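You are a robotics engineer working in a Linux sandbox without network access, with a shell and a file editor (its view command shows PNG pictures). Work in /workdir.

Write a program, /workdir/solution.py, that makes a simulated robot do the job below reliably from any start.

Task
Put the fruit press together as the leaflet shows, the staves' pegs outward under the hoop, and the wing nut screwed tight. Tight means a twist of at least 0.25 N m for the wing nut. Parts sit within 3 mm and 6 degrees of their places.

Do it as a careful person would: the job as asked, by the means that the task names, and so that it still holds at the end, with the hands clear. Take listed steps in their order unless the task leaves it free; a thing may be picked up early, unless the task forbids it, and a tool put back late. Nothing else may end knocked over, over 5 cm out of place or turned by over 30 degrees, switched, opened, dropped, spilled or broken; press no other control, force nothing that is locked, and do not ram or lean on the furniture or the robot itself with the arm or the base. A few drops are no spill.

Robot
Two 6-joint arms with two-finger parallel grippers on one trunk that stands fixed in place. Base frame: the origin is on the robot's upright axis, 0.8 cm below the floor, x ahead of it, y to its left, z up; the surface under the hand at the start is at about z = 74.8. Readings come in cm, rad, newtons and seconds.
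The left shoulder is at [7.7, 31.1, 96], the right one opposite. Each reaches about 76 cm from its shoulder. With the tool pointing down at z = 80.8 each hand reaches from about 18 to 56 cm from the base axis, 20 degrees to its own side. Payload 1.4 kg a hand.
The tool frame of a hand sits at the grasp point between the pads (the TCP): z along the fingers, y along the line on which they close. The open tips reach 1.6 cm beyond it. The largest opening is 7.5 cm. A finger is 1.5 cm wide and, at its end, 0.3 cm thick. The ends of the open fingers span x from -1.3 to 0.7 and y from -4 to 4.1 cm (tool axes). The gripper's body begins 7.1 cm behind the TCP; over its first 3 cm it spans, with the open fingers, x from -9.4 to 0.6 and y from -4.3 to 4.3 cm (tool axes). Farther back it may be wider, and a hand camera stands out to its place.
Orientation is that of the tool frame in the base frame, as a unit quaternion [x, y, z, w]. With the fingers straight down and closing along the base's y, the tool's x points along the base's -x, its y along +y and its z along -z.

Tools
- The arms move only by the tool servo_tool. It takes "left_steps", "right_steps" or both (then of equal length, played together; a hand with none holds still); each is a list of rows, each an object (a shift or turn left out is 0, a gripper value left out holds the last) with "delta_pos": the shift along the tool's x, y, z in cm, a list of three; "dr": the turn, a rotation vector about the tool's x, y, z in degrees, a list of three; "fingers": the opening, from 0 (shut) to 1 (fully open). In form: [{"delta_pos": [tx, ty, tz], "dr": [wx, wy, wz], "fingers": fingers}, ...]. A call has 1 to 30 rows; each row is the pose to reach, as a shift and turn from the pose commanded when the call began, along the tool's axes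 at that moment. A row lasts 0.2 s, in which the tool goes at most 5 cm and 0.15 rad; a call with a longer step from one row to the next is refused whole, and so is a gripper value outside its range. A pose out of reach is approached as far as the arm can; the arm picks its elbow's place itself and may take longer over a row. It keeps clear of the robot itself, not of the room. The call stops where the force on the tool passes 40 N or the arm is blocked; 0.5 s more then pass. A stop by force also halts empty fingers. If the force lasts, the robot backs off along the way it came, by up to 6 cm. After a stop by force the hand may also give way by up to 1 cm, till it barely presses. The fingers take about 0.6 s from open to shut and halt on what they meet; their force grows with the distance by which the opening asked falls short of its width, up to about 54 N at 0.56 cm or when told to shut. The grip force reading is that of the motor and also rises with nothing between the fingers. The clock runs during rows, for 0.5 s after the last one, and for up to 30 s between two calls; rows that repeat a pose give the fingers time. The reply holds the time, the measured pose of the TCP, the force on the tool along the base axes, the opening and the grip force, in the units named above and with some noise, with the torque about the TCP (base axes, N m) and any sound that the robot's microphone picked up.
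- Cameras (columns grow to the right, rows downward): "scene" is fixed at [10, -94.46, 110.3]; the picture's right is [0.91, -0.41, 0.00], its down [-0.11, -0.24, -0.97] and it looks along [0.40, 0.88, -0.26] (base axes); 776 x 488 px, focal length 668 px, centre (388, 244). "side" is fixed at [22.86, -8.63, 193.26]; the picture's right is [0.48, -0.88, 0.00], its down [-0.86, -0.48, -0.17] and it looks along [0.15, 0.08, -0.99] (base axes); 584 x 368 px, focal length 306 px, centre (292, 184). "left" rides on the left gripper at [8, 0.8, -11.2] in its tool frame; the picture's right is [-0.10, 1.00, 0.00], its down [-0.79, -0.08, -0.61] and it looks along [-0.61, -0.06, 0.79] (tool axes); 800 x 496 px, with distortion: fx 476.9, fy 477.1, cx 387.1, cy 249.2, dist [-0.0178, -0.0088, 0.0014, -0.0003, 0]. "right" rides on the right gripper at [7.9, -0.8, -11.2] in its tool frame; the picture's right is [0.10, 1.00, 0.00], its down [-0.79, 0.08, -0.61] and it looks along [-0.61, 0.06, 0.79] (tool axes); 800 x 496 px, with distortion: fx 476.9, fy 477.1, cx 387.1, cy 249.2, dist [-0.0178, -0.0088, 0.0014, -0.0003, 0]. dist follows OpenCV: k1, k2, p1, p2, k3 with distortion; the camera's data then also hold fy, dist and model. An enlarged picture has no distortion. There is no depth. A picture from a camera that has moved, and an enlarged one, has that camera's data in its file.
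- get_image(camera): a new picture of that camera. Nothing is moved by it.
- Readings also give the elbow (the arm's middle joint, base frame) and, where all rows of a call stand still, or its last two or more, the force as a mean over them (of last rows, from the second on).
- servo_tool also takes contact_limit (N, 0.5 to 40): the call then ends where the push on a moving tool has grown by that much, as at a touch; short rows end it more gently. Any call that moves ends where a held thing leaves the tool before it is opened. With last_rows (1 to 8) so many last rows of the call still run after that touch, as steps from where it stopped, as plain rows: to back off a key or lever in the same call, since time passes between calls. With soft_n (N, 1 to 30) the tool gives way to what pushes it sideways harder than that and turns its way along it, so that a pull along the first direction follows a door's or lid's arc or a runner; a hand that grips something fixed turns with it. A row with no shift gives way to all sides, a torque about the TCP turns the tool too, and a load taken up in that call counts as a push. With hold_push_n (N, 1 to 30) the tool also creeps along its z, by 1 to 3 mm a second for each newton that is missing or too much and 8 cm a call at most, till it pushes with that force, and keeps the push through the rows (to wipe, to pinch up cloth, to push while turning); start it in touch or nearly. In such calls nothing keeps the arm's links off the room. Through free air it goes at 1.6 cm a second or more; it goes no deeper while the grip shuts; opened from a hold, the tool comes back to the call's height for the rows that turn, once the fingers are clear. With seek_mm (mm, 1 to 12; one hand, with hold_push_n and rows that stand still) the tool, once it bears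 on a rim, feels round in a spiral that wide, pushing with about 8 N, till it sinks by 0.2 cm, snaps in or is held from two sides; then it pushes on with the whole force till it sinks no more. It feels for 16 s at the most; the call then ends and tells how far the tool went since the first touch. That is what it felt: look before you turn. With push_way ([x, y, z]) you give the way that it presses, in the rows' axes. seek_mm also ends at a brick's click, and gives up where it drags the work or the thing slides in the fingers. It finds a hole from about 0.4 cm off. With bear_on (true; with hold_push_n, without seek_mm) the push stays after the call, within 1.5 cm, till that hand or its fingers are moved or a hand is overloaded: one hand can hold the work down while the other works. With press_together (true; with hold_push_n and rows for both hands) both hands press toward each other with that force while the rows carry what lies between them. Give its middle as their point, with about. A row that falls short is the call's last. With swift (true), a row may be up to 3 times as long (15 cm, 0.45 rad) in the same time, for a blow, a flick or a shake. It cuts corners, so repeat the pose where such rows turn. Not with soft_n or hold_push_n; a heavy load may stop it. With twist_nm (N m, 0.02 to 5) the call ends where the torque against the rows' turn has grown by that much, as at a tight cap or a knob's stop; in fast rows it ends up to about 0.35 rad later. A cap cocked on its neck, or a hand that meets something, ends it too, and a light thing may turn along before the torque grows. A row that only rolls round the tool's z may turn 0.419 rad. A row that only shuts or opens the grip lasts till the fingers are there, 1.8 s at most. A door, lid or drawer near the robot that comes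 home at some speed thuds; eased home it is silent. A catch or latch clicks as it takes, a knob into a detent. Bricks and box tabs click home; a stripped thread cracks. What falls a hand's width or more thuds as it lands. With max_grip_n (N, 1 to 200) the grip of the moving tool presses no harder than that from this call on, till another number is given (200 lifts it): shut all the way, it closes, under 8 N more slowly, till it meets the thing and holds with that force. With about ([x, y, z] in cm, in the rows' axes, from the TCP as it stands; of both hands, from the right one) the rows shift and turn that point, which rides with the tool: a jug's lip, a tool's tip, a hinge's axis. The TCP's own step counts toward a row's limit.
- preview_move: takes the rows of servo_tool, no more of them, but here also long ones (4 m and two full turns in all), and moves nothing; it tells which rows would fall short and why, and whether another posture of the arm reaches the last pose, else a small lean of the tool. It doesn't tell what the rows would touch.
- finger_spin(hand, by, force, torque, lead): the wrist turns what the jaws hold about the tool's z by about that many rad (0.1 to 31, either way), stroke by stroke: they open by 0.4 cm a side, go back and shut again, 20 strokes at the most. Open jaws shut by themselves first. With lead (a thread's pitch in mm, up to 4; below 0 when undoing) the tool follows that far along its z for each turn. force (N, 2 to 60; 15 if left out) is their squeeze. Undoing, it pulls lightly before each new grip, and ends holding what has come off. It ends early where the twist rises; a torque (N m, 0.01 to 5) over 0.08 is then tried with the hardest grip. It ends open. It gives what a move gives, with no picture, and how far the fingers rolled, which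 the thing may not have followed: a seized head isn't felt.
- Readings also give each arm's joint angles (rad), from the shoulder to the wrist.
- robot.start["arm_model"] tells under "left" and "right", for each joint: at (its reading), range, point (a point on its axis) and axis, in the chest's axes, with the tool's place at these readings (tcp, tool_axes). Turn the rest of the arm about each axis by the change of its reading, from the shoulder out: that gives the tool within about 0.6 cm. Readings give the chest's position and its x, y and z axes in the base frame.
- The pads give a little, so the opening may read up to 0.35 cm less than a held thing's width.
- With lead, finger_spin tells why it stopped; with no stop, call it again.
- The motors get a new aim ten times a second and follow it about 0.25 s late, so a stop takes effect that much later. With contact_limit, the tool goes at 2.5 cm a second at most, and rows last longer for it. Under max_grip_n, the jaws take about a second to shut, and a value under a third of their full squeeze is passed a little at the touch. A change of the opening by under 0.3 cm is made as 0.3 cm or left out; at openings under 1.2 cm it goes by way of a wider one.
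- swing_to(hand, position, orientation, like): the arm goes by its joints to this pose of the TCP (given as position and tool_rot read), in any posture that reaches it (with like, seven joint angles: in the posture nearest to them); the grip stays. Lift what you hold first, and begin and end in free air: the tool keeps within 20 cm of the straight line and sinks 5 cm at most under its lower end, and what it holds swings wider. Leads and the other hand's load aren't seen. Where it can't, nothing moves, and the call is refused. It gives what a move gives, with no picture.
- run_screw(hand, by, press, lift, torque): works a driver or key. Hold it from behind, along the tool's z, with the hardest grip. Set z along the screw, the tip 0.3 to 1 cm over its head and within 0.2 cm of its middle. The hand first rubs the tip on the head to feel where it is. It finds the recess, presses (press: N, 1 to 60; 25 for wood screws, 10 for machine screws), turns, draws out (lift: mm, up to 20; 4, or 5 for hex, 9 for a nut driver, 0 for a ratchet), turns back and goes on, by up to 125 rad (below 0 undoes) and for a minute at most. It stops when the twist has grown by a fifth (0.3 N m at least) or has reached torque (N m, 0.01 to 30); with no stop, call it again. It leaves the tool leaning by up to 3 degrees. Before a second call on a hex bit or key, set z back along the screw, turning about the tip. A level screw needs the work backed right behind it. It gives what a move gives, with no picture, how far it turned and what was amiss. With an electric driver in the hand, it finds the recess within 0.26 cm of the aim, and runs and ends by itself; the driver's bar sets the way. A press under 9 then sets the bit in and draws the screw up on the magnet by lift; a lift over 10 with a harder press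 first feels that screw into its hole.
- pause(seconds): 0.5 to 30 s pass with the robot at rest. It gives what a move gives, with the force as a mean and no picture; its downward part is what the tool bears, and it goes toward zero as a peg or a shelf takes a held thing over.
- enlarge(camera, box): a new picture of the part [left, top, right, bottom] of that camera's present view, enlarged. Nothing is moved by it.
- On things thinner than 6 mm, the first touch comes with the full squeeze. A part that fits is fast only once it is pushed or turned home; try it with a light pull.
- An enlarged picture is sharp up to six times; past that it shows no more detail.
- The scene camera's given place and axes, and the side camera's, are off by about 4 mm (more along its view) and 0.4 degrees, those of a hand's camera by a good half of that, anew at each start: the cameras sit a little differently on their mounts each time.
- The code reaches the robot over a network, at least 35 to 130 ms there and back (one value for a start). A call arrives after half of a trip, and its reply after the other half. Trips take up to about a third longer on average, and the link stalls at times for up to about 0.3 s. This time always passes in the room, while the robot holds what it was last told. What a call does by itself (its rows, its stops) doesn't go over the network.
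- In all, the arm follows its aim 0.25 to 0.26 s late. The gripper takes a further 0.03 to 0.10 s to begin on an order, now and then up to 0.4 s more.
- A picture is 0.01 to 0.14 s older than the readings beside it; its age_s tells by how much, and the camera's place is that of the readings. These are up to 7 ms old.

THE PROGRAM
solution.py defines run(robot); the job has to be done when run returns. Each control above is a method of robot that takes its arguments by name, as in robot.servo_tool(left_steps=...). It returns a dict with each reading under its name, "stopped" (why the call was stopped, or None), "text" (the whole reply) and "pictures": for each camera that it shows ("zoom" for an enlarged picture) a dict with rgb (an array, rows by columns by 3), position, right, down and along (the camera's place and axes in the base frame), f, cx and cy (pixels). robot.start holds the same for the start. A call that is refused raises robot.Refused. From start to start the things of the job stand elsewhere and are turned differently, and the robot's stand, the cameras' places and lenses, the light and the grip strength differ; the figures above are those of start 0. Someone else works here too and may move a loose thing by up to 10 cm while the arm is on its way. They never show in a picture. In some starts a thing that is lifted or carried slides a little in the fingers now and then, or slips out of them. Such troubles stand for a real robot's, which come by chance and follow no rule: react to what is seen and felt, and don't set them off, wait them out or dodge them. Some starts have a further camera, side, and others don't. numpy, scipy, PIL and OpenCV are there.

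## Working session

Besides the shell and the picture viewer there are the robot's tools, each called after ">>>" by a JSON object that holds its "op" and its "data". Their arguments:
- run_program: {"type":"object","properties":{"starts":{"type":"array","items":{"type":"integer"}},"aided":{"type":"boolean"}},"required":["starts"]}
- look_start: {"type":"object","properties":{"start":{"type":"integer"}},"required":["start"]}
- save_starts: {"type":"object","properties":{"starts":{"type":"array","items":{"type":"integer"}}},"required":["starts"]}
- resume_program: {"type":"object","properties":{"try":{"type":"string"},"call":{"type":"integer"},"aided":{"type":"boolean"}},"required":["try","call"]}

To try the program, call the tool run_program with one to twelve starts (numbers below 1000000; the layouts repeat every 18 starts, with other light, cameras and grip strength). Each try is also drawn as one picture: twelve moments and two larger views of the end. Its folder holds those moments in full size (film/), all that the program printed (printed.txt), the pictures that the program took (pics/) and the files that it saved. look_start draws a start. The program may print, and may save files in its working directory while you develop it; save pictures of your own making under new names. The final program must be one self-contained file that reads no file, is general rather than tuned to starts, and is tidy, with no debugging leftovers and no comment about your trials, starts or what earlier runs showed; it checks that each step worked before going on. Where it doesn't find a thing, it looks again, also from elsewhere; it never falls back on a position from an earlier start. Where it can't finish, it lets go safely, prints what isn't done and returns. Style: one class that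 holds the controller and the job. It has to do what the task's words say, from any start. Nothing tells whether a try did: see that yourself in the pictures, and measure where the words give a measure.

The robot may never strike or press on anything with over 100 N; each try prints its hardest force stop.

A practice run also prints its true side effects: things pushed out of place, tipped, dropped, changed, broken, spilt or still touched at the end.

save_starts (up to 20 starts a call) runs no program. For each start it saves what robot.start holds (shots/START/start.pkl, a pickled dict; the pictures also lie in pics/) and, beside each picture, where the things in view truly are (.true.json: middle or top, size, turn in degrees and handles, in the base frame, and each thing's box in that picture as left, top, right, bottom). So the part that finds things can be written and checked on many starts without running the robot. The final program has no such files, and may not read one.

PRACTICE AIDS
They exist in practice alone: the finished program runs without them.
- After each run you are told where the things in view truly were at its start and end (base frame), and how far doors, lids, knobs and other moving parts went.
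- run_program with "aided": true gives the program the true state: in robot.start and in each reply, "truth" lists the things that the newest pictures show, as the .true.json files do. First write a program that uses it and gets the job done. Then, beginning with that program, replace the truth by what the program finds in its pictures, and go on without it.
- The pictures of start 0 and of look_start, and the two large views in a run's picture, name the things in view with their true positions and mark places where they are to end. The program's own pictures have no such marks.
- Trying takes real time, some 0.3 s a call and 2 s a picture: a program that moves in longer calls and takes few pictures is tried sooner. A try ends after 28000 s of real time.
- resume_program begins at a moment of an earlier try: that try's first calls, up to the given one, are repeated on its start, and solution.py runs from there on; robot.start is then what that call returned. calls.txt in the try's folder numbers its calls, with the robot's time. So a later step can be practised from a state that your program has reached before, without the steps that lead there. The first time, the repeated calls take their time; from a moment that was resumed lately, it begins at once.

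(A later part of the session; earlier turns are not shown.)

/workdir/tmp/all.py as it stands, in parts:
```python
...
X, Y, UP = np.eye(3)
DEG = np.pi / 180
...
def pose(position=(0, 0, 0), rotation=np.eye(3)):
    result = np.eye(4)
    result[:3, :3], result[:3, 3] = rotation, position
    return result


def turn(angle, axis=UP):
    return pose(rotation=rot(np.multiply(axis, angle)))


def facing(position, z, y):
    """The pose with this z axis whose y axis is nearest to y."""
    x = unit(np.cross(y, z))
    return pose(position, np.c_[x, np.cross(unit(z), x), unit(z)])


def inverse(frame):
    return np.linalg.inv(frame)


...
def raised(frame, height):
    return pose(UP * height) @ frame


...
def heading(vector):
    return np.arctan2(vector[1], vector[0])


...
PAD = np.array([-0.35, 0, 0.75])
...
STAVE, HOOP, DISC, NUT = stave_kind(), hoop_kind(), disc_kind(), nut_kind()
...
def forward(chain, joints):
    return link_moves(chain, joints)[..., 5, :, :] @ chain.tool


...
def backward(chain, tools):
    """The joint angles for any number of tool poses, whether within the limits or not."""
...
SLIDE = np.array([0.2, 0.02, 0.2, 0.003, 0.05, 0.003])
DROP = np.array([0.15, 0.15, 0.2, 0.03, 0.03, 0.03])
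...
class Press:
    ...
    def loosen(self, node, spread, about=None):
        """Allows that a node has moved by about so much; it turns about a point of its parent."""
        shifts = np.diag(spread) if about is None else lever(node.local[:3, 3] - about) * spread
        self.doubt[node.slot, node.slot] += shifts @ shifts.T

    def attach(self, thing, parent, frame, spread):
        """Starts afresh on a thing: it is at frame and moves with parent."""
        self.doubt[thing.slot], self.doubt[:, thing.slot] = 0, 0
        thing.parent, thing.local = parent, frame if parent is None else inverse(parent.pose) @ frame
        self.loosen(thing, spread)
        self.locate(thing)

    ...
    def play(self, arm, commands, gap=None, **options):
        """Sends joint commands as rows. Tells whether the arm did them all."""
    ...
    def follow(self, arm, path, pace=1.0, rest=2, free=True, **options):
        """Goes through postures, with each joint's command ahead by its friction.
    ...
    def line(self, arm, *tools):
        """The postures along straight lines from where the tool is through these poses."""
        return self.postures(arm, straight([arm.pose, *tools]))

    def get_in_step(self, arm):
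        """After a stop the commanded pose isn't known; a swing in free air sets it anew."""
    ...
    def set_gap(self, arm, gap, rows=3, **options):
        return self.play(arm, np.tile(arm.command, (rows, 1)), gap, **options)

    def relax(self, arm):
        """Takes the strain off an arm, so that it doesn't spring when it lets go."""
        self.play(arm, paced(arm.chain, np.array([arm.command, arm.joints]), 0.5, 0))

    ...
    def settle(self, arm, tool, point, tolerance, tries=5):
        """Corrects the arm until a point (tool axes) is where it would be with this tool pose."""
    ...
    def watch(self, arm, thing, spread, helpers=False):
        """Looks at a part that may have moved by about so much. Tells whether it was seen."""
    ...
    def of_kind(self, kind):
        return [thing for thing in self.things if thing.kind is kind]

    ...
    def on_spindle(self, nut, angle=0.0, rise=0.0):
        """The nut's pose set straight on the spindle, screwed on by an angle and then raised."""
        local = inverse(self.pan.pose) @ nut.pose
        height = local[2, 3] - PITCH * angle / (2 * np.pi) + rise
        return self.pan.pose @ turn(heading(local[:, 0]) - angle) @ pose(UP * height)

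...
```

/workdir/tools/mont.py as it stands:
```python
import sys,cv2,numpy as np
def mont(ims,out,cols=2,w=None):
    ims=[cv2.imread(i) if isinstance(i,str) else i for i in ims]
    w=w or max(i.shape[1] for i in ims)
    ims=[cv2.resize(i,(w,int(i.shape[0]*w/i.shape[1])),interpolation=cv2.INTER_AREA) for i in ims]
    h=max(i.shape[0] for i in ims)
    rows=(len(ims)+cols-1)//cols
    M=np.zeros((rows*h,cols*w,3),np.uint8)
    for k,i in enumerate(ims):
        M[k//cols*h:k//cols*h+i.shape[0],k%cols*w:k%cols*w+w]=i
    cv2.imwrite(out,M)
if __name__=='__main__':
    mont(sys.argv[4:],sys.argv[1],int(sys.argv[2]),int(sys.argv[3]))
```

>>> {"op": "run_program", "data": {"starts": [10,4]}}

```text
start 10: the program ran to its end; ended at 854 s after 488 calls; force stops 0; side effects: pr nut is still touched; picture: runs/019_start10/film.png
truly, at the start (base frame, cm): press pan middle [34.2, -2.6, 81.0], turned -177.0 degrees; oak stave middle [28.2, 44.9, 78.5], turned 176.0 degrees; oak stave middle [45.2, 44.3, 78.5], turned 104.0 degrees; oak stave middle [47.4, 5.9, 78.5], turned -52.0 degrees; oak stave middle [24.1, 24.8, 78.5], turned 8.0 degrees; oak stave middle [37.5, 49.9, 78.5], turned 98.0 degrees; oak stave middle [60.2, 7.3, 78.5], turned -53.0 degrees; oak stave middle [25.1, 37.5, 78.5], turned 72.0 degrees; oak stave middle [21.2, 30.1, 78.5], turned -128.0 degrees; steel hoop middle [50.9, 22.8, 74.3], turned -102.0 degrees; half plate middle [33.8, -28.8, 75.3], turned -33.0 degrees; beech block middle [54.9, -15.3, 75.5], turned -20.0 degrees; half plate middle [33.5, -42.5, 75.3], turned -40.0 degrees; beech block middle [54.5, -5.8, 75.5], turned -53.0 degrees; drilled block middle [41.0, -18.5, 75.3], turned 19.0 degrees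; iron disc middle [52.6, -30.8, 74.1], turned -91.0 degrees
truly, at the end (base frame, cm): press pan middle [34.2, -2.6, 81.0], turned -177.0 degrees; oak stave middle [28.2, 44.9, 78.5], turned 176.0 degrees; oak stave middle [45.2, 44.3, 78.5], turned 104.0 degrees; oak stave middle [47.4, 5.9, 78.5], turned -52.0 degrees; oak stave middle [24.1, 24.8, 78.5], turned 8.0 degrees; oak stave middle [37.5, 49.9, 78.5], turned 98.0 degrees; oak stave middle [60.2, 7.3, 78.5], turned -53.0 degrees; oak stave middle [25.1, 37.5, 78.5], turned 72.0 degrees; oak stave middle [21.2, 30.1, 78.5], turned -128.0 degrees; steel hoop middle [50.9, 22.8, 74.3], turned -102.0 degrees; half plate middle [34.3, -1.3, 78.3], turned 3.0 degrees; beech block middle [36.2, -3.9, 79.9], turned 3.0 degrees; half plate middle [34.5, -6.4, 78.3], turned -177.0 degrees; beech block middle [32.4, -4.0, 79.9], turned 5.0 degrees; drilled block middle [34.2, -3.9, 83.7], turned 3.0 degrees; iron disc middle [34.2, -4.0, 86.1], turned -96.0 degrees
[104|59|62] pan [33. -4.] shift [0. 0. 0.] 4.0 [4.]
[314|194|107] STOPPED stopped in row 5 (right hand): the held thing left the tool; the commanded pose is now the measured one [] [0.01 0.67 1.56 0.86 1.57 0.01]
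[314|194|107] SLIPPED beech block [ 41.  -29.8   6.6] t: 314.2
left_position: [26.76, 21.44, 98.75]
left_tool_rot: [-0.276, 0.793, -0.513, -0.177]
left_contact_force: [0.1, 0.1, -0.1]
left_moment: [0.01, 0.02, -0.01]
left_width: 7.49
left_grasp_force: 0.0
left_joint angles: [-0.309, 0.213, 0.0, 2.117, 1.4, 0.517, 0.01]
left_elbow: [13.21, 32.31, 121.8]
[314|194|107] LOOK FOR beech block [ 41. -30.   2.]
[322|202|116]   found [ 42.9 -29.7   2. ] [-0.01  0.    1.  ]
[468|304|153]   refit wing nut 0.53 0.6 [-0.   0.   0.1  0.5 -0.1  0. ]
[516|332|162] nut [  0.01  -0.    15.68  -0.4    0.31 -45.04]
[539|344|165] nut [  0.01  -0.01  15.59  -0.42   0.31 -43.18]
[563|356|168] nut [  0.01  -0.01  15.51  -0.49   0.31 -43.02]
[587|368|171] nut [  0.01  -0.01  15.42  -0.35   0.31 -43.13]
[612|380|174] nut [  0.01  -0.01  15.33  -0.51   0.4  -43.37]
[637|392|177] nut [  0.01  -0.01  15.25  -0.48   0.34 -43.23]
[661|404|180] nut [  0.01  -0.01  15.16  -0.53   0.42 -43.08]
[685|416|183] nut [ -0.    -0.    15.08  -0.46   0.49 -43.24]
[721|431|186] nut [  0.    -0.01  14.99  -0.56   0.43 -43.63]
[757|446|189] nut [  0.    -0.01  14.9   -0.53   0.38 -42.74]
[794|461|192] nut [ -0.    -0.01  14.81  -0.46   0.33 -43.38]
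[831|476|195] nut [  0.01  -0.01  14.72  -0.42   0.31 -42.69]
[844|480|195] STOPPED stopped in row 9 (right hand): the torque grew by the amount asked; the commanded pose is now the measured one [] [ 0.83  0.56  1.45  1.06  1.56 -0.59]
[845|481|195]   tighten -0.59 0.019 [1.5, 0.8, -1.6] [0.07, -0.15, 0.01]
[846|482|195]   tighten -0.588 0.038 [1.8, 1.1, 0.9] [0.02, 0.2, 0.25]
[847|483|195]   tighten -0.586 0.056 [3.5, 0.4, 1.8] [0.04, 0.45, 0.31]
[849|484|195]   tighten -0.583 0.073 [2.5, 0.9, 1.9] [-0.1, 0.51, 0.42]
[850|485|195]   tighten -0.575 0.085 [3.7, 0.6, 1.4] [-0.1, 0.48, 0.47]
[851|486|195]   tighten -0.553 0.082 [3.2, 0.5, 2.6] [-0.01, 0.53, 0.48]
[852|487|195]   tighten -0.525 0.075 [3.2, 1.6, 4.0] [-0.07, 0.56, 0.44]
[853|488|195]   tighten -0.511 0.081 [5.1, 3.8, 2.6] [-0.09, 0.57, 0.41]
[853|488|195] END real 871 cpu 53

start 4: the program ran to its end; ended at 472 s after 239 calls; force stops 0; side effects: none; picture: runs/019_start4/film.png
truly, at the start (base frame, cm): press pan middle [41.9, -4.9, 82.0], turned 95.0 degrees; oak stave middle [34.8, 41.6, 79.5], turned -97.0 degrees; oak stave middle [25.1, 29.7, 79.5], turned -154.0 degrees; oak stave middle [23.4, 14.6, 79.5], turned -34.0 degrees; oak stave middle [26.1, -11.1, 79.5], turned -28.0 degrees; oak stave middle [58.1, 14.4, 79.5], turned 161.0 degrees; oak stave middle [62.2, -4.1, 79.5], turned -56.0 degrees; oak stave middle [24.8, 1.7, 79.5], turned -80.0 degrees; oak stave middle [23.8, 20.4, 79.5], turned -83.0 degrees; steel hoop middle [50.9, 30.6, 75.3], turned 140.0 degrees; half plate middle [31.5, -34.8, 76.3], turned 106.0 degrees; beech block middle [60.2, -16.1, 76.5], turned -69.0 degrees; half plate middle [41.2, -52.5, 76.3], turned 121.0 degrees;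 beech block middle [36.7, -19.9, 76.5], turned -121.0 degrees; drilled block middle [47.4, -20.7, 76.3], turned 148.0 degrees; iron disc middle [25.4, -23.1, 75.1], turned -179.0 degrees
truly, at the end (base frame, cm): press pan middle [41.9, -4.9, 82.0], turned 95.0 degrees; oak stave middle [34.8, 41.6, 79.5], turned -97.0 degrees; oak stave middle [25.1, 29.7, 79.5], turned -154.0 degrees; oak stave middle [23.4, 14.6, 79.5], turned -34.0 degrees; oak stave middle [26.1, -11.1, 79.5], turned -28.0 degrees; oak stave middle [58.1, 14.4, 79.5], turned 161.0 degrees; oak stave middle [62.2, -4.1, 79.5], turned -56.0 degrees; oak stave middle [24.8, 1.7, 79.5], turned -80.0 degrees; oak stave middle [23.8, 20.4, 79.5], turned -83.0 degrees; steel hoop middle [50.9, 30.6, 75.3], turned 140.0 degrees; half plate middle [25.4, -27.9, 76.3], turned -171.0 degrees; beech block middle [60.2, -16.1, 76.5], turned -69.0 degrees; half plate middle [38.1, -5.2, 79.3], turned 95.0 degrees; beech block middle [36.7, -19.9, 76.5], turned -121.0 degrees; drilled block middle [47.4, -20.7, 76.3], turned 148.0 degrees; iron disc middle [25.3, -23.0, 75.1], turned 180.0 degrees
[108|59|62] pan [41. -5.] shift [0. 0. 0.] 4.0 [4.]
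[183|96|74] swivel half plate 64 29
[202|102|75] LOOK FOR half plate [ 34. -33.   0.]
[211|110|84]   found [ 32.  -32.3   0.9] [ 0.   -0.01  1.  ]
[211|110|84] swivel half plate 47 36
[230|116|85] LOOK FOR half plate [ 33. -31.   0.]
[239|124|94]   found [ 31.6 -30.7   0.9] [ 0.   -0.01  1.  ]
[239|124|94] swivel half plate 35 46
[259|130|95] LOOK FOR half plate [ 32. -30.   0.]
[269|138|104]   found [ 31.  -29.6   0.9] [-0.   -0.01  1.  ]
[269|138|104] swivel half plate 34 46
[287|144|105] LOOK FOR half plate [ 31. -28.   0.]
[297|152|114]   found [ 30.4 -28.7   0.9] [-0. -0.  1.]
[297|152|114] swivel half plate 34 43
[316|158|115] LOOK FOR half plate [ 30. -28.   0.]
[326|166|124]   found [ 29.8 -28.    0.9] [-0.   -0.01  1.  ]
[326|166|124] swivel half plate 34 47
[342|172|125] LOOK FOR half plate [ 29. -27.   0.]
[351|180|134]   found [ 28.9 -27.6   0.9] [-0.   -0.01  1.  ]
[351|180|134] swivel half plate 34 39
[374|187|135] LOOK FOR half plate [ 28. -26.   0.]
[384|195|144]   found [ 28.  -27.3   0.9] [-0.   -0.01  1.  ]
[384|195|144] swivel half plate -34 33
[402|201|145] LOOK FOR half plate [ 28. -28.   0.]
[412|209|154]   found [ 27.6 -28.7   0.9] [-0. -0.  1.]
[412|209|154] swivel half plate 34 37
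[432|216|155] LOOK FOR half plate [ 27. -28.   0.]
[441|224|164]   found [ 26.9 -28.2   0.9] [ 0.   -0.01  1.  ]
[441|224|164] swivel half plate 34 36
[461|231|165] LOOK FOR half plate [ 27. -27.   0.]
[471|239|174]   found [ 25.9 -27.7   0.9] [-0.   -0.01  1.  ]
[471|239|174]  File "solution.py", line 2013, in work
    self.install(seats)
    ~~~~~~~~~~~~^^^^^^^
  File "solution.py", line 1849, in install
    carry = self.deliver(astray or loose, [self.site_of(seat, self.pan.pose) for seat in free])
  File "solution.py", line 1832, in deliver
    self.swivel(parts[0])
    ~~~~~~~~~~~^^^^^^^^^^
  File "solution.py", line 1757, in swivel
    raise Stuck(f"no hand can get the {thing.kind.name} to its place")
<run_path>.Stuck: no hand can get the half plate to its place

[471|239|174] END real 334 cpu 54
```

```bash
cd /workdir && ./lg 019_start10 200 | tail -75; ls runs/019_start10/st; python3 tools/mont.py tmp/b.jpg 3 640 runs/019_start10/dbg/{153,157,158,159,160,161,162,193,195}.jpg
```

```text
left_width: 7.49
left_grasp_force: 0.0
left_joint angles: [-0.309, 0.213, 0.0, 2.117, 1.4, 0.517, 0.01]
left_elbow: [13.21, 32.31, 121.8]
[314|194|107] LOOK FOR beech block [ 41. -30.   2.]
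[322|202|116]   found [ 42.9 -29.7   2. ] [-0.01  0.    1.  ]
[322|202|116] plan beech block 6.0 [('r', [43.0, -30.0], 1, 2.2), ('r', [32.0, -4.0], 0, 2.2)]
[336|209|118]   in hand [-0.19 -0.01  0.08  0.12 -0.51  0.08]
[340|211|119]   in hand [-0.2  -0.    0.03  0.14  1.7   0.02]
[350|219|122]   try 0 aim [0. 0.] hover [-0.    0.02  2.59] -> [ 0.08 -0.08  1.28  0.08 -0.04  0.17] [0.1, 0.3, 2.7]
[352|220|122]   down [ 0.13  0.13 -0.04  0.38 -0.21 -0.08] [0.9, 0.9, 5.0]
[356|226|125]   LEFT beech block [ 0.19  0.18 -0.03 -0.28  0.18  0.11]
[356|226|125] plan beech block 8.2 [('l', [31.0, -4.0], 0, 2.2), ('l', [32.0, -4.0], 0, 2.2)]
[377|237|127]   in hand [ 0.04 -0.   -0.14  0.29  0.    0.07]
[379|239|128]   in hand [ 0.03  0.   -0.13  0.19 -0.05  0.07]
[391|248|131]   try 0 aim [0. 0.] hover [ 0.22 -0.35  1.85] -> [ 0.16 -0.16  0.28 -0.4  -0.07 -0.25] [-0.4, -1.6, 2.1]
[393|249|131]   down [ 0.07 -0.   -0.08 -0.07  0.08 -0.25] [3.0, -5.2, 10.4]
[398|255|134]   LEFT beech block [ 0.    0.03  0.02  0.12 -0.72  1.81]
[398|255|134] CHECKPOINT before drilled block 255
[398|255|134] plan drilled block 4.4 [('r', [40.0, -19.0], 0, 3.4), ('r', [33.0, -4.0], 0, 3.4)]
[413|263|136]   in hand [-0.06 -0.02  0.06  0.33  0.08  0.17]
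[416|265|137]   in hand [-0.06 -0.01  0.06  0.21  0.07  0.07]
[422|271|140]   try 0 aim [0. 0.] hover [0.02 0.01 6.92] -> [ 0.05 -0.05  5.73 -0.    0.09  0.08] [0.5, 0.0, 1.5]
[425|272|140]   down [ 0.01  0.02 -0.09 -0.03 -0.03 -0.05] [-0.3, -0.5, 3.3]
[429|278|143]   LEFT drilled block [ 0.11 -0.02 -0.02 -0.35  0.09 -0.24]
[429|278|143] CHECKPOINT before disc 278
[429|278|143] plan disc 5.7 [('r', [52.0, -31.0], 0, 5.4), ('r', [33.0, -4.0], 0, 5.4)]
[441|284|145]   in hand [ 0.01 -0.    0.09 -0.1  -0.57 -0.02]
[445|286|146]   in hand [ 0.01 -0.01  0.1  -0.22 -0.82 -0.06]
[456|295|149]   try 0 aim [0. 0.] hover [-0.23 -0.06  3.32] -> [ 0.05 -0.02  2.09 -0.03 -0.26  0.04] [0.9, 1.0, -0.2]
[458|296|149]   down [-0.09  0.07 -0.03  0.08  0.17  0.01] [-0.4, 1.4, 4.3]
[463|302|152]   LEFT disc [-0.06 -0.05 -0.01  0.33 -0.21 -0.24]
[463|302|152] CHECKPOINT before nut 302
[463|302|152] plan wing nut 4.8 [('r', [42.0, -43.0], 0, 2.8), ('r', [33.0, -4.0], 0, 2.8)]
[468|304|153]   refit wing nut 0.53 0.6 [-0.   0.   0.1  0.5 -0.1  0. ]
[476|309|155]   in hand [ 0.05  0.   -0.14 -0.09 -0.31 -0.06]
[483|312|156]   in hand [ 0.06  0.   -0.14  0.05 -0.05 -0.04]
[493|321|159] CHECKPOINT nut hover 321
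[496|322|159]   down [ 0.04 -0.04 15.74] [-1.2, -0.1, 1.8]
[505|324|159]   stroke 2.38 [ -0.06   0.02  15.81   0.82   0.11 133.67] J6 1.40 [4.6, 3.4, 0.4] [0.07, 0.03, 0.07] 2.85
[516|332|162] nut [  0.01  -0.    15.68  -0.4    0.31 -45.04]
[529|336|162]   stroke 3.13 [ -0.03  -0.03  15.83   0.58   0.44 135.33] J6 1.37 [5.0, 3.5, 1.3] [-0.38, 0.23, 0.05] 2.85
[539|344|165] nut [  0.01  -0.01  15.59  -0.42   0.31 -43.18]
[553|348|165]   stroke 3.16 [  0.    -0.07  15.72   0.49   0.44 135.46] J6 1.37 [4.6, 2.5, 0.2] [-0.01, -0.09, 0.11] 2.85
[563|356|168] nut [  0.01  -0.01  15.51  -0.49   0.31 -43.02]
[577|360|168]   stroke 3.16 [ -0.01  -0.08  15.63   0.5    0.55 135.37] J6 1.38 [4.1, 2.2, -0.2] [0.06, -0.15, 0.05] 2.85
[587|368|171] nut [  0.01  -0.01  15.42  -0.35   0.31 -43.13]
[601|372|171]   stroke 3.16 [ -0.01   0.05  15.55   0.91   0.2  135.08] J6 1.38 [5.0, 4.9, 2.7] [-0.4, 0.3, 0.07] 2.85
[612|380|174] nut [  0.01  -0.01  15.33  -0.51   0.4  -43.37]
[626|384|174]   stroke 3.16 [ -0.01  -0.01  15.49   0.27   0.37 135.23] J6 1.38 [5.8, 4.4, 2.2] [-0.31, 0.14, 0.1] 2.85
[637|392|177] nut [  0.01  -0.01  15.25  -0.48   0.34 -43.23]
[650|396|177]   stroke 3.16 [ -0.04   0.02  15.39   0.9    0.24 135.66] J6 1.37 [3.2, 2.8, 0.5] [0.14, -0.18, 0.11] 2.85
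[661|404|180] nut [  0.01  -0.01  15.16  -0.53   0.42 -43.08]
[675|408|180]   stroke 3.17 [ -0.02  -0.02  15.25   0.62   0.54 135.16] J6 1.38 [3.7, 3.1, 1.8] [-0.05, -0.1, 0.07] 2.85
[685|416|183] nut [ -0.    -0.    15.08  -0.46   0.49 -43.24]
[710|423|183]   stroke 3.17 [ -0.01  -0.01  15.23   0.55   0.32 134.93] J6 1.38 [4.2, 4.6, 1.2] [-0.51, 0.13, 0.1] 2.85
[721|431|186] nut [  0.    -0.01  14.99  -0.56   0.43 -43.63]
[746|438|186]   stroke 3.16 [ -0.03   0.02  15.09   1.1    0.19 135.46] J6 1.37 [3.4, 3.9, 2.5] [0.04, -0.1, 0.07] 2.85
[757|446|189] nut [  0.    -0.01  14.9   -0.53   0.38 -42.74]
[783|453|189]   stroke 3.17 [ -0.03  -0.    15.03   0.5    0.6  134.99] J6 1.38 [5.6, 4.9, 2.3] [-0.6, 0.36, 0.11] 2.85
[794|461|192] nut [ -0.    -0.01  14.81  -0.46   0.33 -43.38]
[820|468|192]   stroke 3.16 [ -0.04   0.03  14.92   1.14   0.17 135.56] J6 1.37 [4.1, 4.0, 1.0] [0.1, -0.15, 0.11] 2.85
[831|476|195] nut [  0.01  -0.01  14.72  -0.42   0.31 -42.69]
[844|480|195] STOPPED stopped in row 9 (right hand): the torque grew by the amount asked; the commanded pose is now the measured one [] [ 0.83  0.56  1.45  1.06  1.56 -0.59]
[844|480|195]   stroke 3.17 [  -0.02    0.2    14.83    0.63    0.75 -101.29] J6 -0.59 [0.7, 0.6, -0.7] [0.2, 0.04, 0.01] 2.85
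[845|481|195]   tighten -0.59 0.019 [1.5, 0.8, -1.6] [0.07, -0.15, 0.01]
[846|482|195]   tighten -0.588 0.038 [1.8, 1.1, 0.9] [0.02, 0.2, 0.25]
[847|483|195]   tighten -0.586 0.056 [3.5, 0.4, 1.8] [0.04, 0.45, 0.31]
[849|484|195]   tighten -0.583 0.073 [2.5, 0.9, 1.9] [-0.1, 0.51, 0.42]
[850|485|195]   tighten -0.575 0.085 [3.7, 0.6, 1.4] [-0.1, 0.48, 0.47]
[851|486|195]   tighten -0.553 0.082 [3.2, 0.5, 2.6] [-0.01, 0.53, 0.48]
[852|487|195]   tighten -0.525 0.075 [3.2, 1.6, 4.0] [-0.07, 0.56, 0.44]
[853|488|195]   tighten -0.511 0.081 [5.1, 3.8, 2.6] [-0.09, 0.57, 0.41]
[853|488|195] CHECKPOINT tight 488
[853|488|195] END real 871 cpu 53
110.pkl
255.pkl
278.pkl
302.pkl
321.pkl
488.pkl
59.pkl
```

View /workdir/tmp/b.jpg

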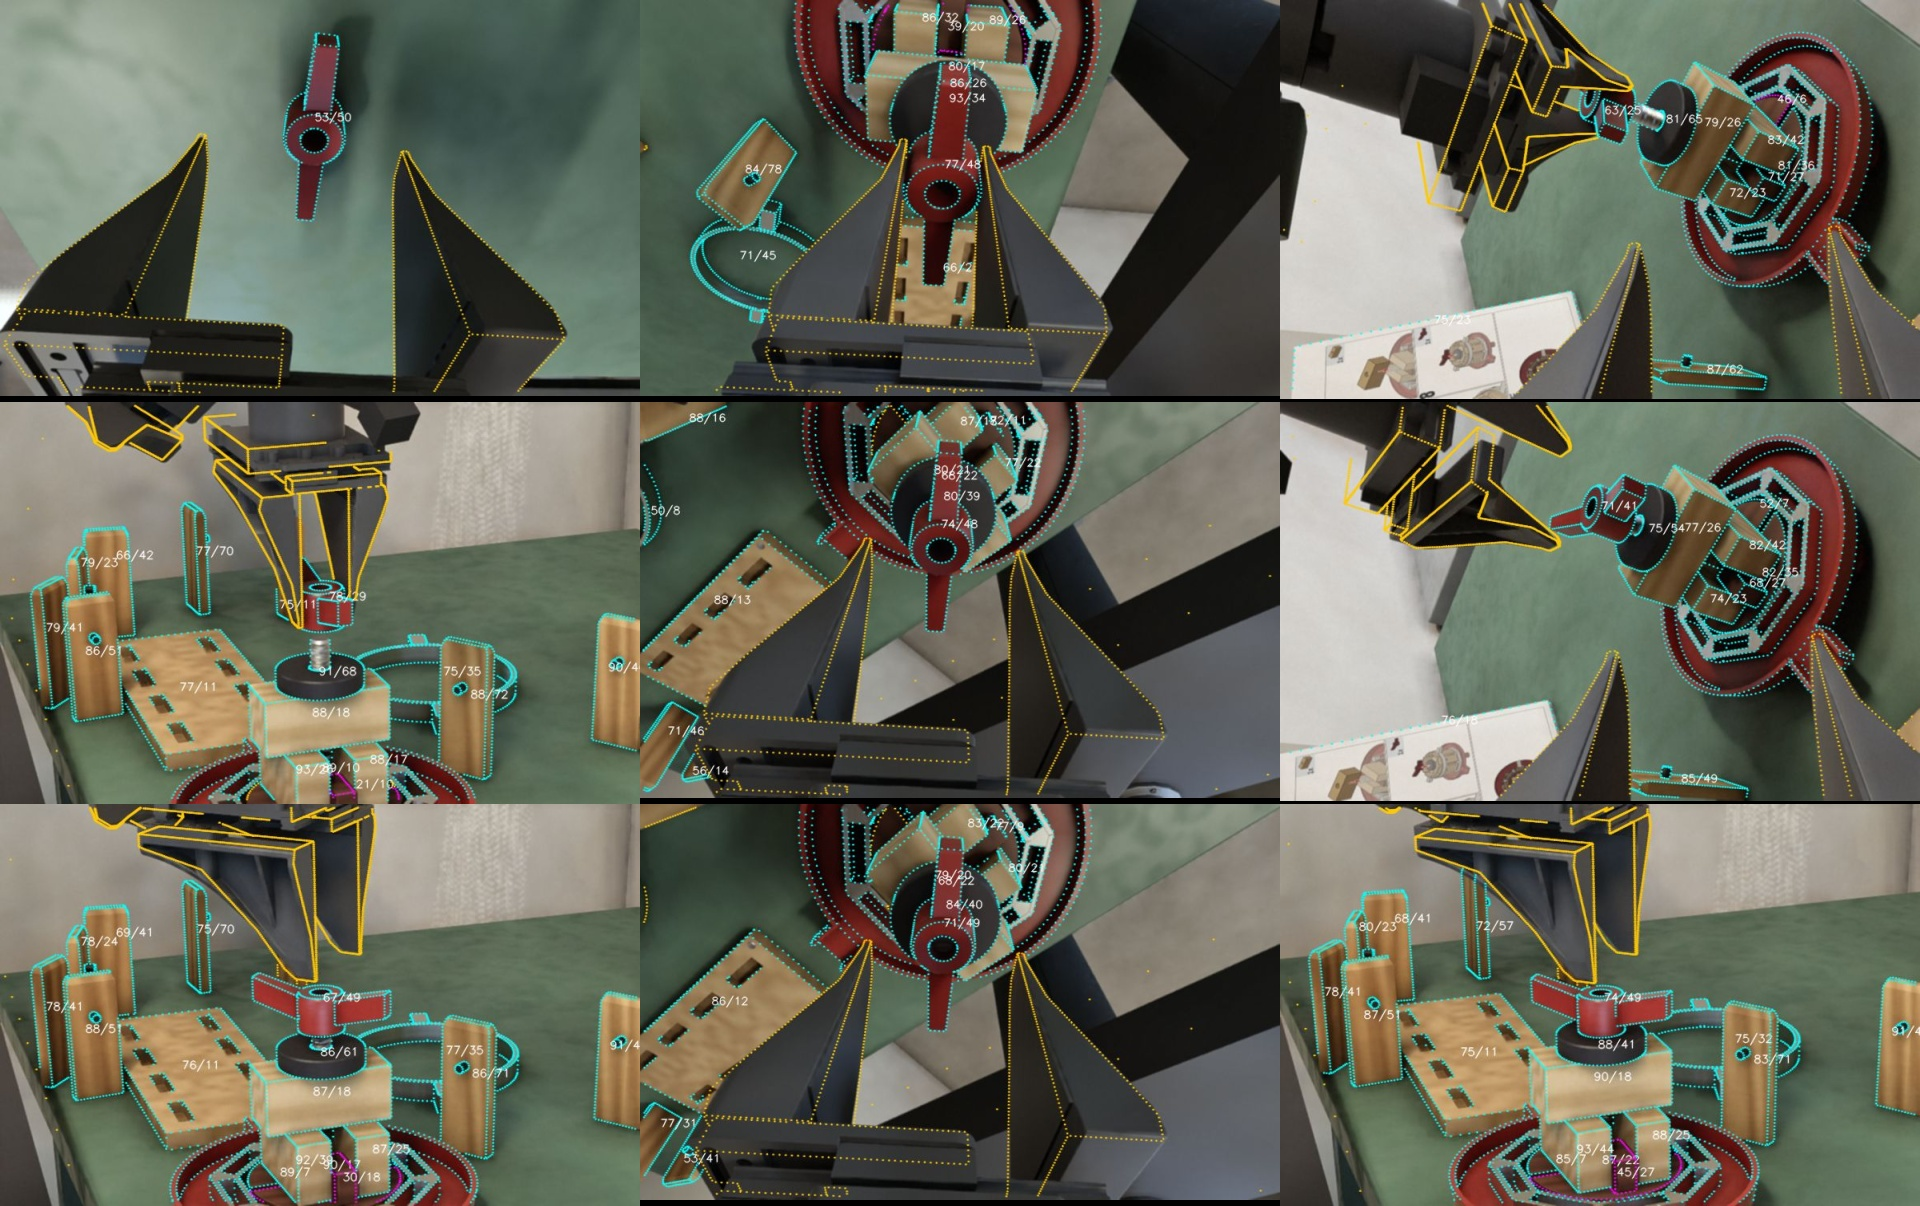

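```bash
cd /workdir && cat > exp/r3.py <<'E'
def resumed(P):
    arm=P.arms[1]; nut=P.of_kind(NUT)[0]; pan=P.pan
    def rep(tag):
        r=P.reply
        P.loosen(pan,[.05,.05,0,0,0,.02])
        P.watch(arm,nut,np.array([.1,.05,.05,.01,.01,.05]))
        L=inverse(pan.pose)@nut.pose
        P.note(tag,'J6 %.3f lead %.3f nut %.1f inhand %.1f pan %.1f z %.2f'%(arm.joints[5],(arm.command-arm.joints)[5],heading(L[:,0])/DEG,heading(nut.local[:,0])/DEG,heading(pan.pose[:,0])/DEG,L[2,3]),r['right_mean force'] if 'right_mean force' in r else r['right_contact_force'],r['right_moment'],r['right_width'],r['right_grasp_force'],[l for l in r['text'].splitlines() if 'sound' in l or 'crack' in l],level=0)
    P.play(arm,np.tile(arm.command,(3,1))); rep('start')
    for i in range(30):
        P.play(arm,np.tile(arm.command+(0,0,0,0,0,0.04),(4,1))); rep(i)
        if abs(P.reply['right_moment'][2])>1.6: break
E
./res 019_start10 488 exp/r3.py
```

```text
2104 lines
```

>>> {"op": "resume_program", "data": {"try": "019_start10", "call": 488}}

```text
start 10: the program ran to its end; ended at 902 s after 62 calls; force stops 0; side effects: pr nut is still touched; picture: runs/020_start10/film.png
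truly, at the start (base frame, cm): press pan middle [34.2, -2.6, 81.0], turned -177.0 degrees; oak stave middle [28.2, 44.9, 78.5], turned 176.0 degrees; oak stave middle [45.2, 44.3, 78.5], turned 104.0 degrees; oak stave middle [47.4, 5.9, 78.5], turned -52.0 degrees; oak stave middle [24.1, 24.8, 78.5], turned 8.0 degrees; oak stave middle [37.5, 49.9, 78.5], turned 98.0 degrees; oak stave middle [60.2, 7.3, 78.5], turned -53.0 degrees; oak stave middle [25.1, 37.5, 78.5], turned 72.0 degrees; oak stave middle [21.2, 30.1, 78.5], turned -128.0 degrees; steel hoop middle [50.9, 22.8, 74.3], turned -102.0 degrees; half plate middle [33.8, -28.8, 75.3], turned -33.0 degrees; beech block middle [54.9, -15.3, 75.5], turned -20.0 degrees; half plate middle [33.5, -42.5, 75.3], turned -40.0 degrees; beech block middle [54.5, -5.8, 75.5], turned -53.0 degrees; drilled block middle [41.0, -18.5, 75.3], turned 19.0 degrees; iron disc middle [52.6, -30.8, 74.1], turned -91.0 degrees
truly, at the end (base frame, cm): press pan middle [30.1, -3.9, 81.5], turned 141.0 degrees; oak stave middle [28.2, 44.9, 78.5], turned 176.0 degrees; oak stave middle [45.2, 44.3, 78.5], turned 104.0 degrees; oak stave middle [47.4, 5.9, 78.5], turned -52.0 degrees; oak stave middle [24.1, 24.8, 78.5], turned 8.0 degrees; oak stave middle [37.5, 49.9, 78.5], turned 98.0 degrees; oak stave middle [60.2, 7.3, 78.5], turned -53.0 degrees; oak stave middle [25.1, 37.5, 78.5], turned 72.0 degrees; oak stave middle [21.2, 30.1, 78.5], turned -128.0 degrees; steel hoop middle [50.9, 22.8, 74.3], turned -102.0 degrees; half plate middle [30.8, -3.2, 78.6], turned -39.0 degrees; beech block middle [30.6, -6.3, 80.5], turned -39.0 degrees; half plate middle [27.6, -7.1, 79.2], turned 140.0 degrees; beech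 block middle [27.8, -3.8, 80.5], turned -37.0 degrees; drilled block middle [29.4, -4.5, 84.3], turned -40.0 degrees; iron disc middle [29.6, -4.4, 86.7], turned -139.0 degrees
6.9 []
[873|514|13] 11 J6 -0.041 lead 0.090 nut -106.3 inhand 157.9 pan 176.8 z 14.66 [5.71, -4.19, 0.52] [0.93, 0.38, 0.39] 2.66 56.5 []
[875|516|14] 12 J6 -0.007 lead 0.097 nut -106.5 inhand 157.6 pan 175.3 z 14.65 [6.62, -3.67, 1.78] [0.98, 0.34, 0.42] 2.66 57.1 []
[877|518|15] 13 J6 0.035 lead 0.095 nut -106.9 inhand 157.6 pan 173.3 z 14.68 [5.7, -5.24, 1.58] [1.01, 0.34, 0.41] 2.66 56.8 []
[878|520|16] 14 J6 0.071 lead 0.099 nut -107.3 inhand 157.5 pan 171.7 z 14.68 [6.44, -4.66, 2.07] [0.98, 0.27, 0.48] 2.66 56.9 []
[880|522|17] 15 J6 0.104 lead 0.105 nut -107.9 inhand 157.5 pan 170.5 z 14.69 [6.58, -4.38, 3.46] [1.03, 0.26, 0.53] 2.69 57.1 []
[881|524|18] 16 J6 0.148 lead 0.102 nut -108.3 inhand 157.4 pan 168.6 z 14.70 [7.03, -4.01, 3.66] [1.0, 0.24, 0.51] 2.69 57.2 []
[883|526|19] 17 J6 0.181 lead 0.109 nut -108.7 inhand 157.4 pan 167.1 z 14.70 [6.75, -4.33, 3.85] [1.0, 0.2, 0.51] 2.69 56.9 []
[884|528|20] 18 J6 0.223 lead 0.107 nut -109.1 inhand 157.4 pan 165.1 z 14.69 [5.13, -5.98, 2.12] [0.94, 0.15, 0.54] 2.69 57.5 []
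[886|530|21] 19 J6 0.261 lead 0.109 nut -109.5 inhand 157.3 pan 163.4 z 14.71 [4.48, -5.69, 1.83] [0.85, 0.07, 0.56] 2.69 57.0 []
[888|532|22] 20 J6 0.299 lead 0.111 nut -110.1 inhand 157.3 pan 161.9 z 14.71 [5.79, -5.13, 3.98] [0.97, 0.12, 0.54] 2.69 56.8 []
[889|534|23] 21 J6 0.340 lead 0.110 nut -110.3 inhand 157.3 pan 159.7 z 14.70 [6.03, -4.3, 4.76] [0.94, 0.1, 0.53] 2.69 57.2 []
[891|536|24] 22 J6 0.385 lead 0.104 nut -111.6 inhand 157.3 pan 158.4 z 14.73 [3.56, -6.18, 2.0] [0.78, 0.03, 0.53] 2.69 56.9 []
[892|538|25] 23 J6 0.422 lead 0.108 nut -112.2 inhand 157.3 pan 156.9 z 14.73 [4.26, -5.78, 3.83] [0.84, 0.02, 0.49] 2.69 57.4 []
[894|540|26] 24 J6 0.457 lead 0.113 nut -112.3 inhand 157.3 pan 155.0 z 14.75 [5.08, -4.73, 4.6] [0.92, 0.12, 0.49] 2.69 57.1 []
[895|542|27] 25 J6 0.502 lead 0.108 nut -113.2 inhand 157.2 pan 153.3 z 14.78 [4.85, -5.04, 4.91] [0.9, 0.12, 0.48] 2.69 57.1 []
[897|544|28] 26 J6 0.545 lead 0.105 nut -115.2 inhand 157.2 pan 152.9 z 14.83 [4.88, -5.04, 5.8] [0.96, 0.05, 0.41] 2.69 57.1 []
[898|546|29] 27 J6 0.592 lead 0.098 nut -117.9 inhand 157.3 pan 152.8 z 14.88 [4.37, -5.22, 5.26] [0.97, 0.09, 0.34] 2.69 57.4 []
[900|548|30] 28 J6 0.632 lead 0.098 nut -120.3 inhand 157.2 pan 152.8 z 14.94 [2.77, -6.39, 3.5] [0.92, 0.14, 0.29] 2.69 57.2 []
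[901|550|31] 29 J6 0.672 lead 0.098 nut -122.5 inhand 157.3 pan 152.8 z 15.02 [3.75, -6.16, 4.45] [0.95, 0.11, 0.31] 2.69 56.4 []
[901|550|31] END real 910 cpu 6
```

```bash
cd /workdir && head -16 runs/020_start10/printed.txt | cut -c1-170; python3 tools/mont.py tmp/b.jpg 3 520 runs/020_start10/dbg/{001,006,012,022,031}.jpg $(ls runs/020_start10/film/* | tail -1)
```

```text
resumed [array([0.01, 0.  , 0.02]), array([ 0.01, -0.02,  0.  ])]
[854|490|1] start J6 -0.508 lead 0.077 nut -103.2 inhand 176.9 pan -177.0 z 14.79 [5.28, 2.74, 3.42] [-0.1, 0.62, 0.41] 2.85 57.0 []
[856|492|2] 0 J6 -0.467 lead 0.077 nut -103.6 inhand 174.9 pan -177.0 z 14.75 [3.42, -0.12, 2.42] [-0.1, 0.65, 0.42] 2.85 56.8 []
[858|494|3] 1 J6 -0.418 lead 0.067 nut -103.9 inhand 172.1 pan -177.0 z 14.72 [4.43, 0.65, 3.56] [-0.05, 0.66, 0.34] 2.82 57.4 []
[859|496|4] 2 J6 -0.368 lead 0.058 nut -104.0 inhand 169.2 pan -177.1 z 14.70 [6.12, 1.95, 4.3] [0.0, 0.75, 0.24] 2.82 57.1 []
[861|498|5] 3 J6 -0.328 lead 0.058 nut -104.1 inhand 166.8 pan -177.1 z 14.70 [5.17, 0.03, 2.94] [0.02, 0.77, 0.17] 2.78 57.3 []
[862|500|6] 4 J6 -0.277 lead 0.047 nut -104.2 inhand 163.7 pan -177.1 z 14.70 [5.94, 0.47, 3.71] [0.08, 0.79, 0.1] 2.75 56.6 []
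[864|502|7] 5 J6 -0.225 lead 0.035 nut -104.2 inhand 160.4 pan -177.1 z 14.68 [7.53, 0.5, 3.57] [0.18, 0.95, -0.08] 2.69 56.8 []
[866|504|8] 6 J6 -0.201 lead 0.051 nut -104.2 inhand 158.8 pan -177.0 z 14.67 [7.44, 0.67, 3.61] [0.23, 0.81, 0.02] 2.69 57.4 []
[867|506|9] 7 J6 -0.192 lead 0.082 nut -104.3 inhand 158.5 pan -177.1 z 14.66 [7.65, -0.55, 3.44] [0.32, 0.87, 0.38] 2.66 57.3 []
[869|508|10] 8 J6 -0.166 lead 0.096 nut -105.5 inhand 158.3 pan -177.1 z 14.66 [8.97, -0.59, 3.96] [0.41, 0.96, 0.49] 2.66 57.0 []
[870|510|11] 9 J6 -0.114 lead 0.084 nut -105.9 inhand 157.9 pan -179.5 z 14.65 [7.54, -2.55, 1.63] [0.76, 0.64, 0.39] 2.66 57.5 []
[872|512|12] 10 J6 -0.069 lead 0.079 nut -106.2 inhand 157.9 pan 178.2 z 14.67 [6.09, -3.75, 0.22] [0.85, 0.39, 0.31] 2.66 56.9 []
[873|514|13] 11 J6 -0.041 lead 0.090 nut -106.3 inhand 157.9 pan 176.8 z 14.66 [5.71, -4.19, 0.52] [0.93, 0.38, 0.39] 2.66 56.5 []
[875|516|14] 12 J6 -0.007 lead 0.097 nut -106.5 inhand 157.6 pan 175.3 z 14.65 [6.62, -3.67, 1.78] [0.98, 0.34, 0.42] 2.66 57.1 []
[877|518|15] 13 J6 0.035 lead 0.095 nut -106.9 inhand 157.6 pan 173.3 z 14.68 [5.7, -5.24, 1.58] [1.01, 0.34, 0.41] 2.66 56.8 []
```

View /workdir/tmp/b.jpg

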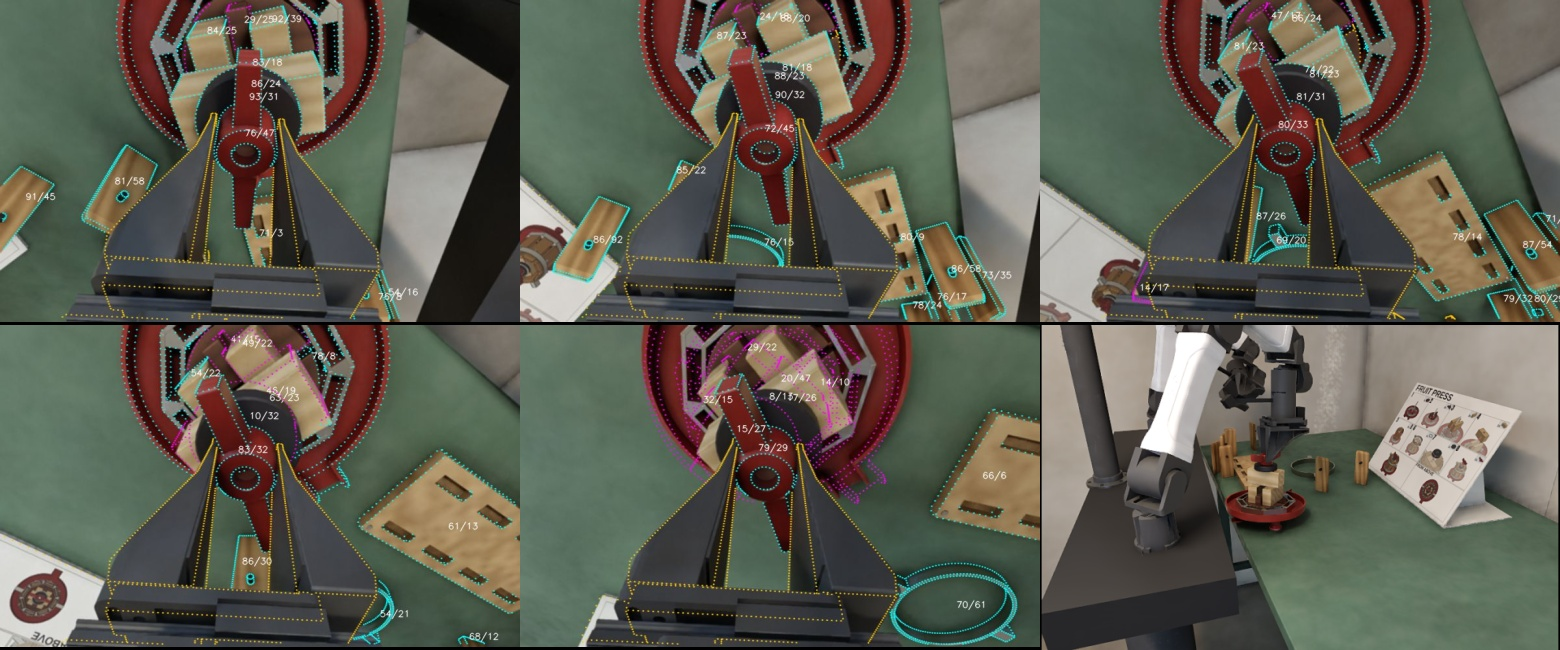

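```bash
cd /workdir && cat > exp/r3.py <<'E'
def resumed(P):
    arm=P.arms[1]; nut=P.of_kind(NUT)[0]; pan=P.pan
    def rep(tag,see=True):
        r=P.reply
        P.loosen(pan,[.05,.05,0,0,0,.03])
        if see: P.watch(arm,nut,np.array([.1,.05,.05,.01,.01,.05]))
        L=inverse(pan.pose)@nut.pose
        P.note(tag,'J6 %.3f lead %.3f nut %.1f inh %.1f pan %.1f'%(arm.joints[5],(arm.command-arm.joints)[5],heading(L[:,0])/DEG,heading(nut.local[:,0])/DEG,heading(pan.pose[:,0])/DEG),np.round(r.get('right_mean force',r['right_contact_force'])),r['right_moment'][2],r['right_width'],[l for l in r['text'].splitlines() if 'sound' in l or 'crack' in l],level=1)
    P.relax(arm); P.attach(nut,pan,nut.pose,DROP); arm.load=None
    P.set_gap(arm,5.5); P.follow(arm,P.line(arm,raised(arm.pose,3.4)),pace=.4)
    arm.in_step=False; P.get_in_step(arm)
    P.watch(arm,nut,DROP,True)
    grip=turn(-22.5*DEG)@facing((0,0,-0.1),-UP,Y)@pose(-PAD)
    tool=P.on_spindle(nut)@grip
    P.follow(arm,P.line(arm,raised(tool,3),tool),pace=.3); P.settle(arm,tool,PAD,.1,3); P.set_gap(arm,0)
    P.attach(nut,arm,P.on_spindle(nut),SLIDE/4); arm.load=nut; rep('gripped')
    def twist(a):
        c=pose(nut.local[:3,3]); q=backward(arm.chain,forward(arm.chain,arm.command)@c@turn(a)@inverse(c))
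        P.play(arm,np.tile(q,(3,1)))
    for i in range(20): twist(-.04); rep('undo',i%4==3)
    for i in range(60):
        twist(.02); rep(i,i%2)
        if abs(P.reply['right_moment'][2])>1.3: break
E
./res 019_start10 488 exp/r3.py
```

```text
2115 lines
```

>>> {"op": "resume_program", "data": {"try": "019_start10", "call": 488}}

```text
start 10: the program ran to its end; ended at 969 s after 128 calls; force stops 0; side effects: pr nut is still touched; picture: runs/021_start10/film.png
truly, at the start (base frame, cm): press pan middle [34.2, -2.6, 81.0], turned -177.0 degrees; oak stave middle [28.2, 44.9, 78.5], turned 176.0 degrees; oak stave middle [45.2, 44.3, 78.5], turned 104.0 degrees; oak stave middle [47.4, 5.9, 78.5], turned -52.0 degrees; oak stave middle [24.1, 24.8, 78.5], turned 8.0 degrees; oak stave middle [37.5, 49.9, 78.5], turned 98.0 degrees; oak stave middle [60.2, 7.3, 78.5], turned -53.0 degrees; oak stave middle [25.1, 37.5, 78.5], turned 72.0 degrees; oak stave middle [21.2, 30.1, 78.5], turned -128.0 degrees; steel hoop middle [50.9, 22.8, 74.3], turned -102.0 degrees; half plate middle [33.8, -28.8, 75.3], turned -33.0 degrees; beech block middle [54.9, -15.3, 75.5], turned -20.0 degrees; half plate middle [33.5, -42.5, 75.3], turned -40.0 degrees; beech block middle [54.5, -5.8, 75.5], turned -53.0 degrees; drilled block middle [41.0, -18.5, 75.3], turned 19.0 degrees; iron disc middle [52.6, -30.8, 74.1], turned -91.0 degrees
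truly, at the end (base frame, cm): press pan middle [34.3, -2.6, 81.0], turned -176.0 degrees; oak stave middle [28.2, 44.9, 78.5], turned 176.0 degrees; oak stave middle [45.2, 44.3, 78.5], turned 104.0 degrees; oak stave middle [47.4, 5.9, 78.5], turned -52.0 degrees; oak stave middle [24.1, 24.8, 78.5], turned 8.0 degrees; oak stave middle [37.5, 49.9, 78.5], turned 98.0 degrees; oak stave middle [60.2, 7.3, 78.5], turned -53.0 degrees; oak stave middle [25.1, 37.5, 78.5], turned 72.0 degrees; oak stave middle [21.2, 30.1, 78.5], turned -128.0 degrees; steel hoop middle [50.9, 22.8, 74.3], turned -102.0 degrees; half plate middle [34.3, -1.3, 78.3], turned 4.0 degrees; beech block middle [36.3, -3.9, 79.9], turned 4.0 degrees; half plate middle [34.6, -6.4, 78.3], turned -177.0 degrees; beech block middle [32.5, -4.0, 79.9], turned 6.0 degrees; drilled block middle [34.3, -3.8, 83.7], turned 3.0 degrees; iron disc middle [34.4, -3.9, 86.1], turned -96.0 degrees
resumed [array([0.01, 0.  , 0.02]), array([ 0.01, -0.02,  0.  ])]
[969|616|39] END real 290 cpu 7
```

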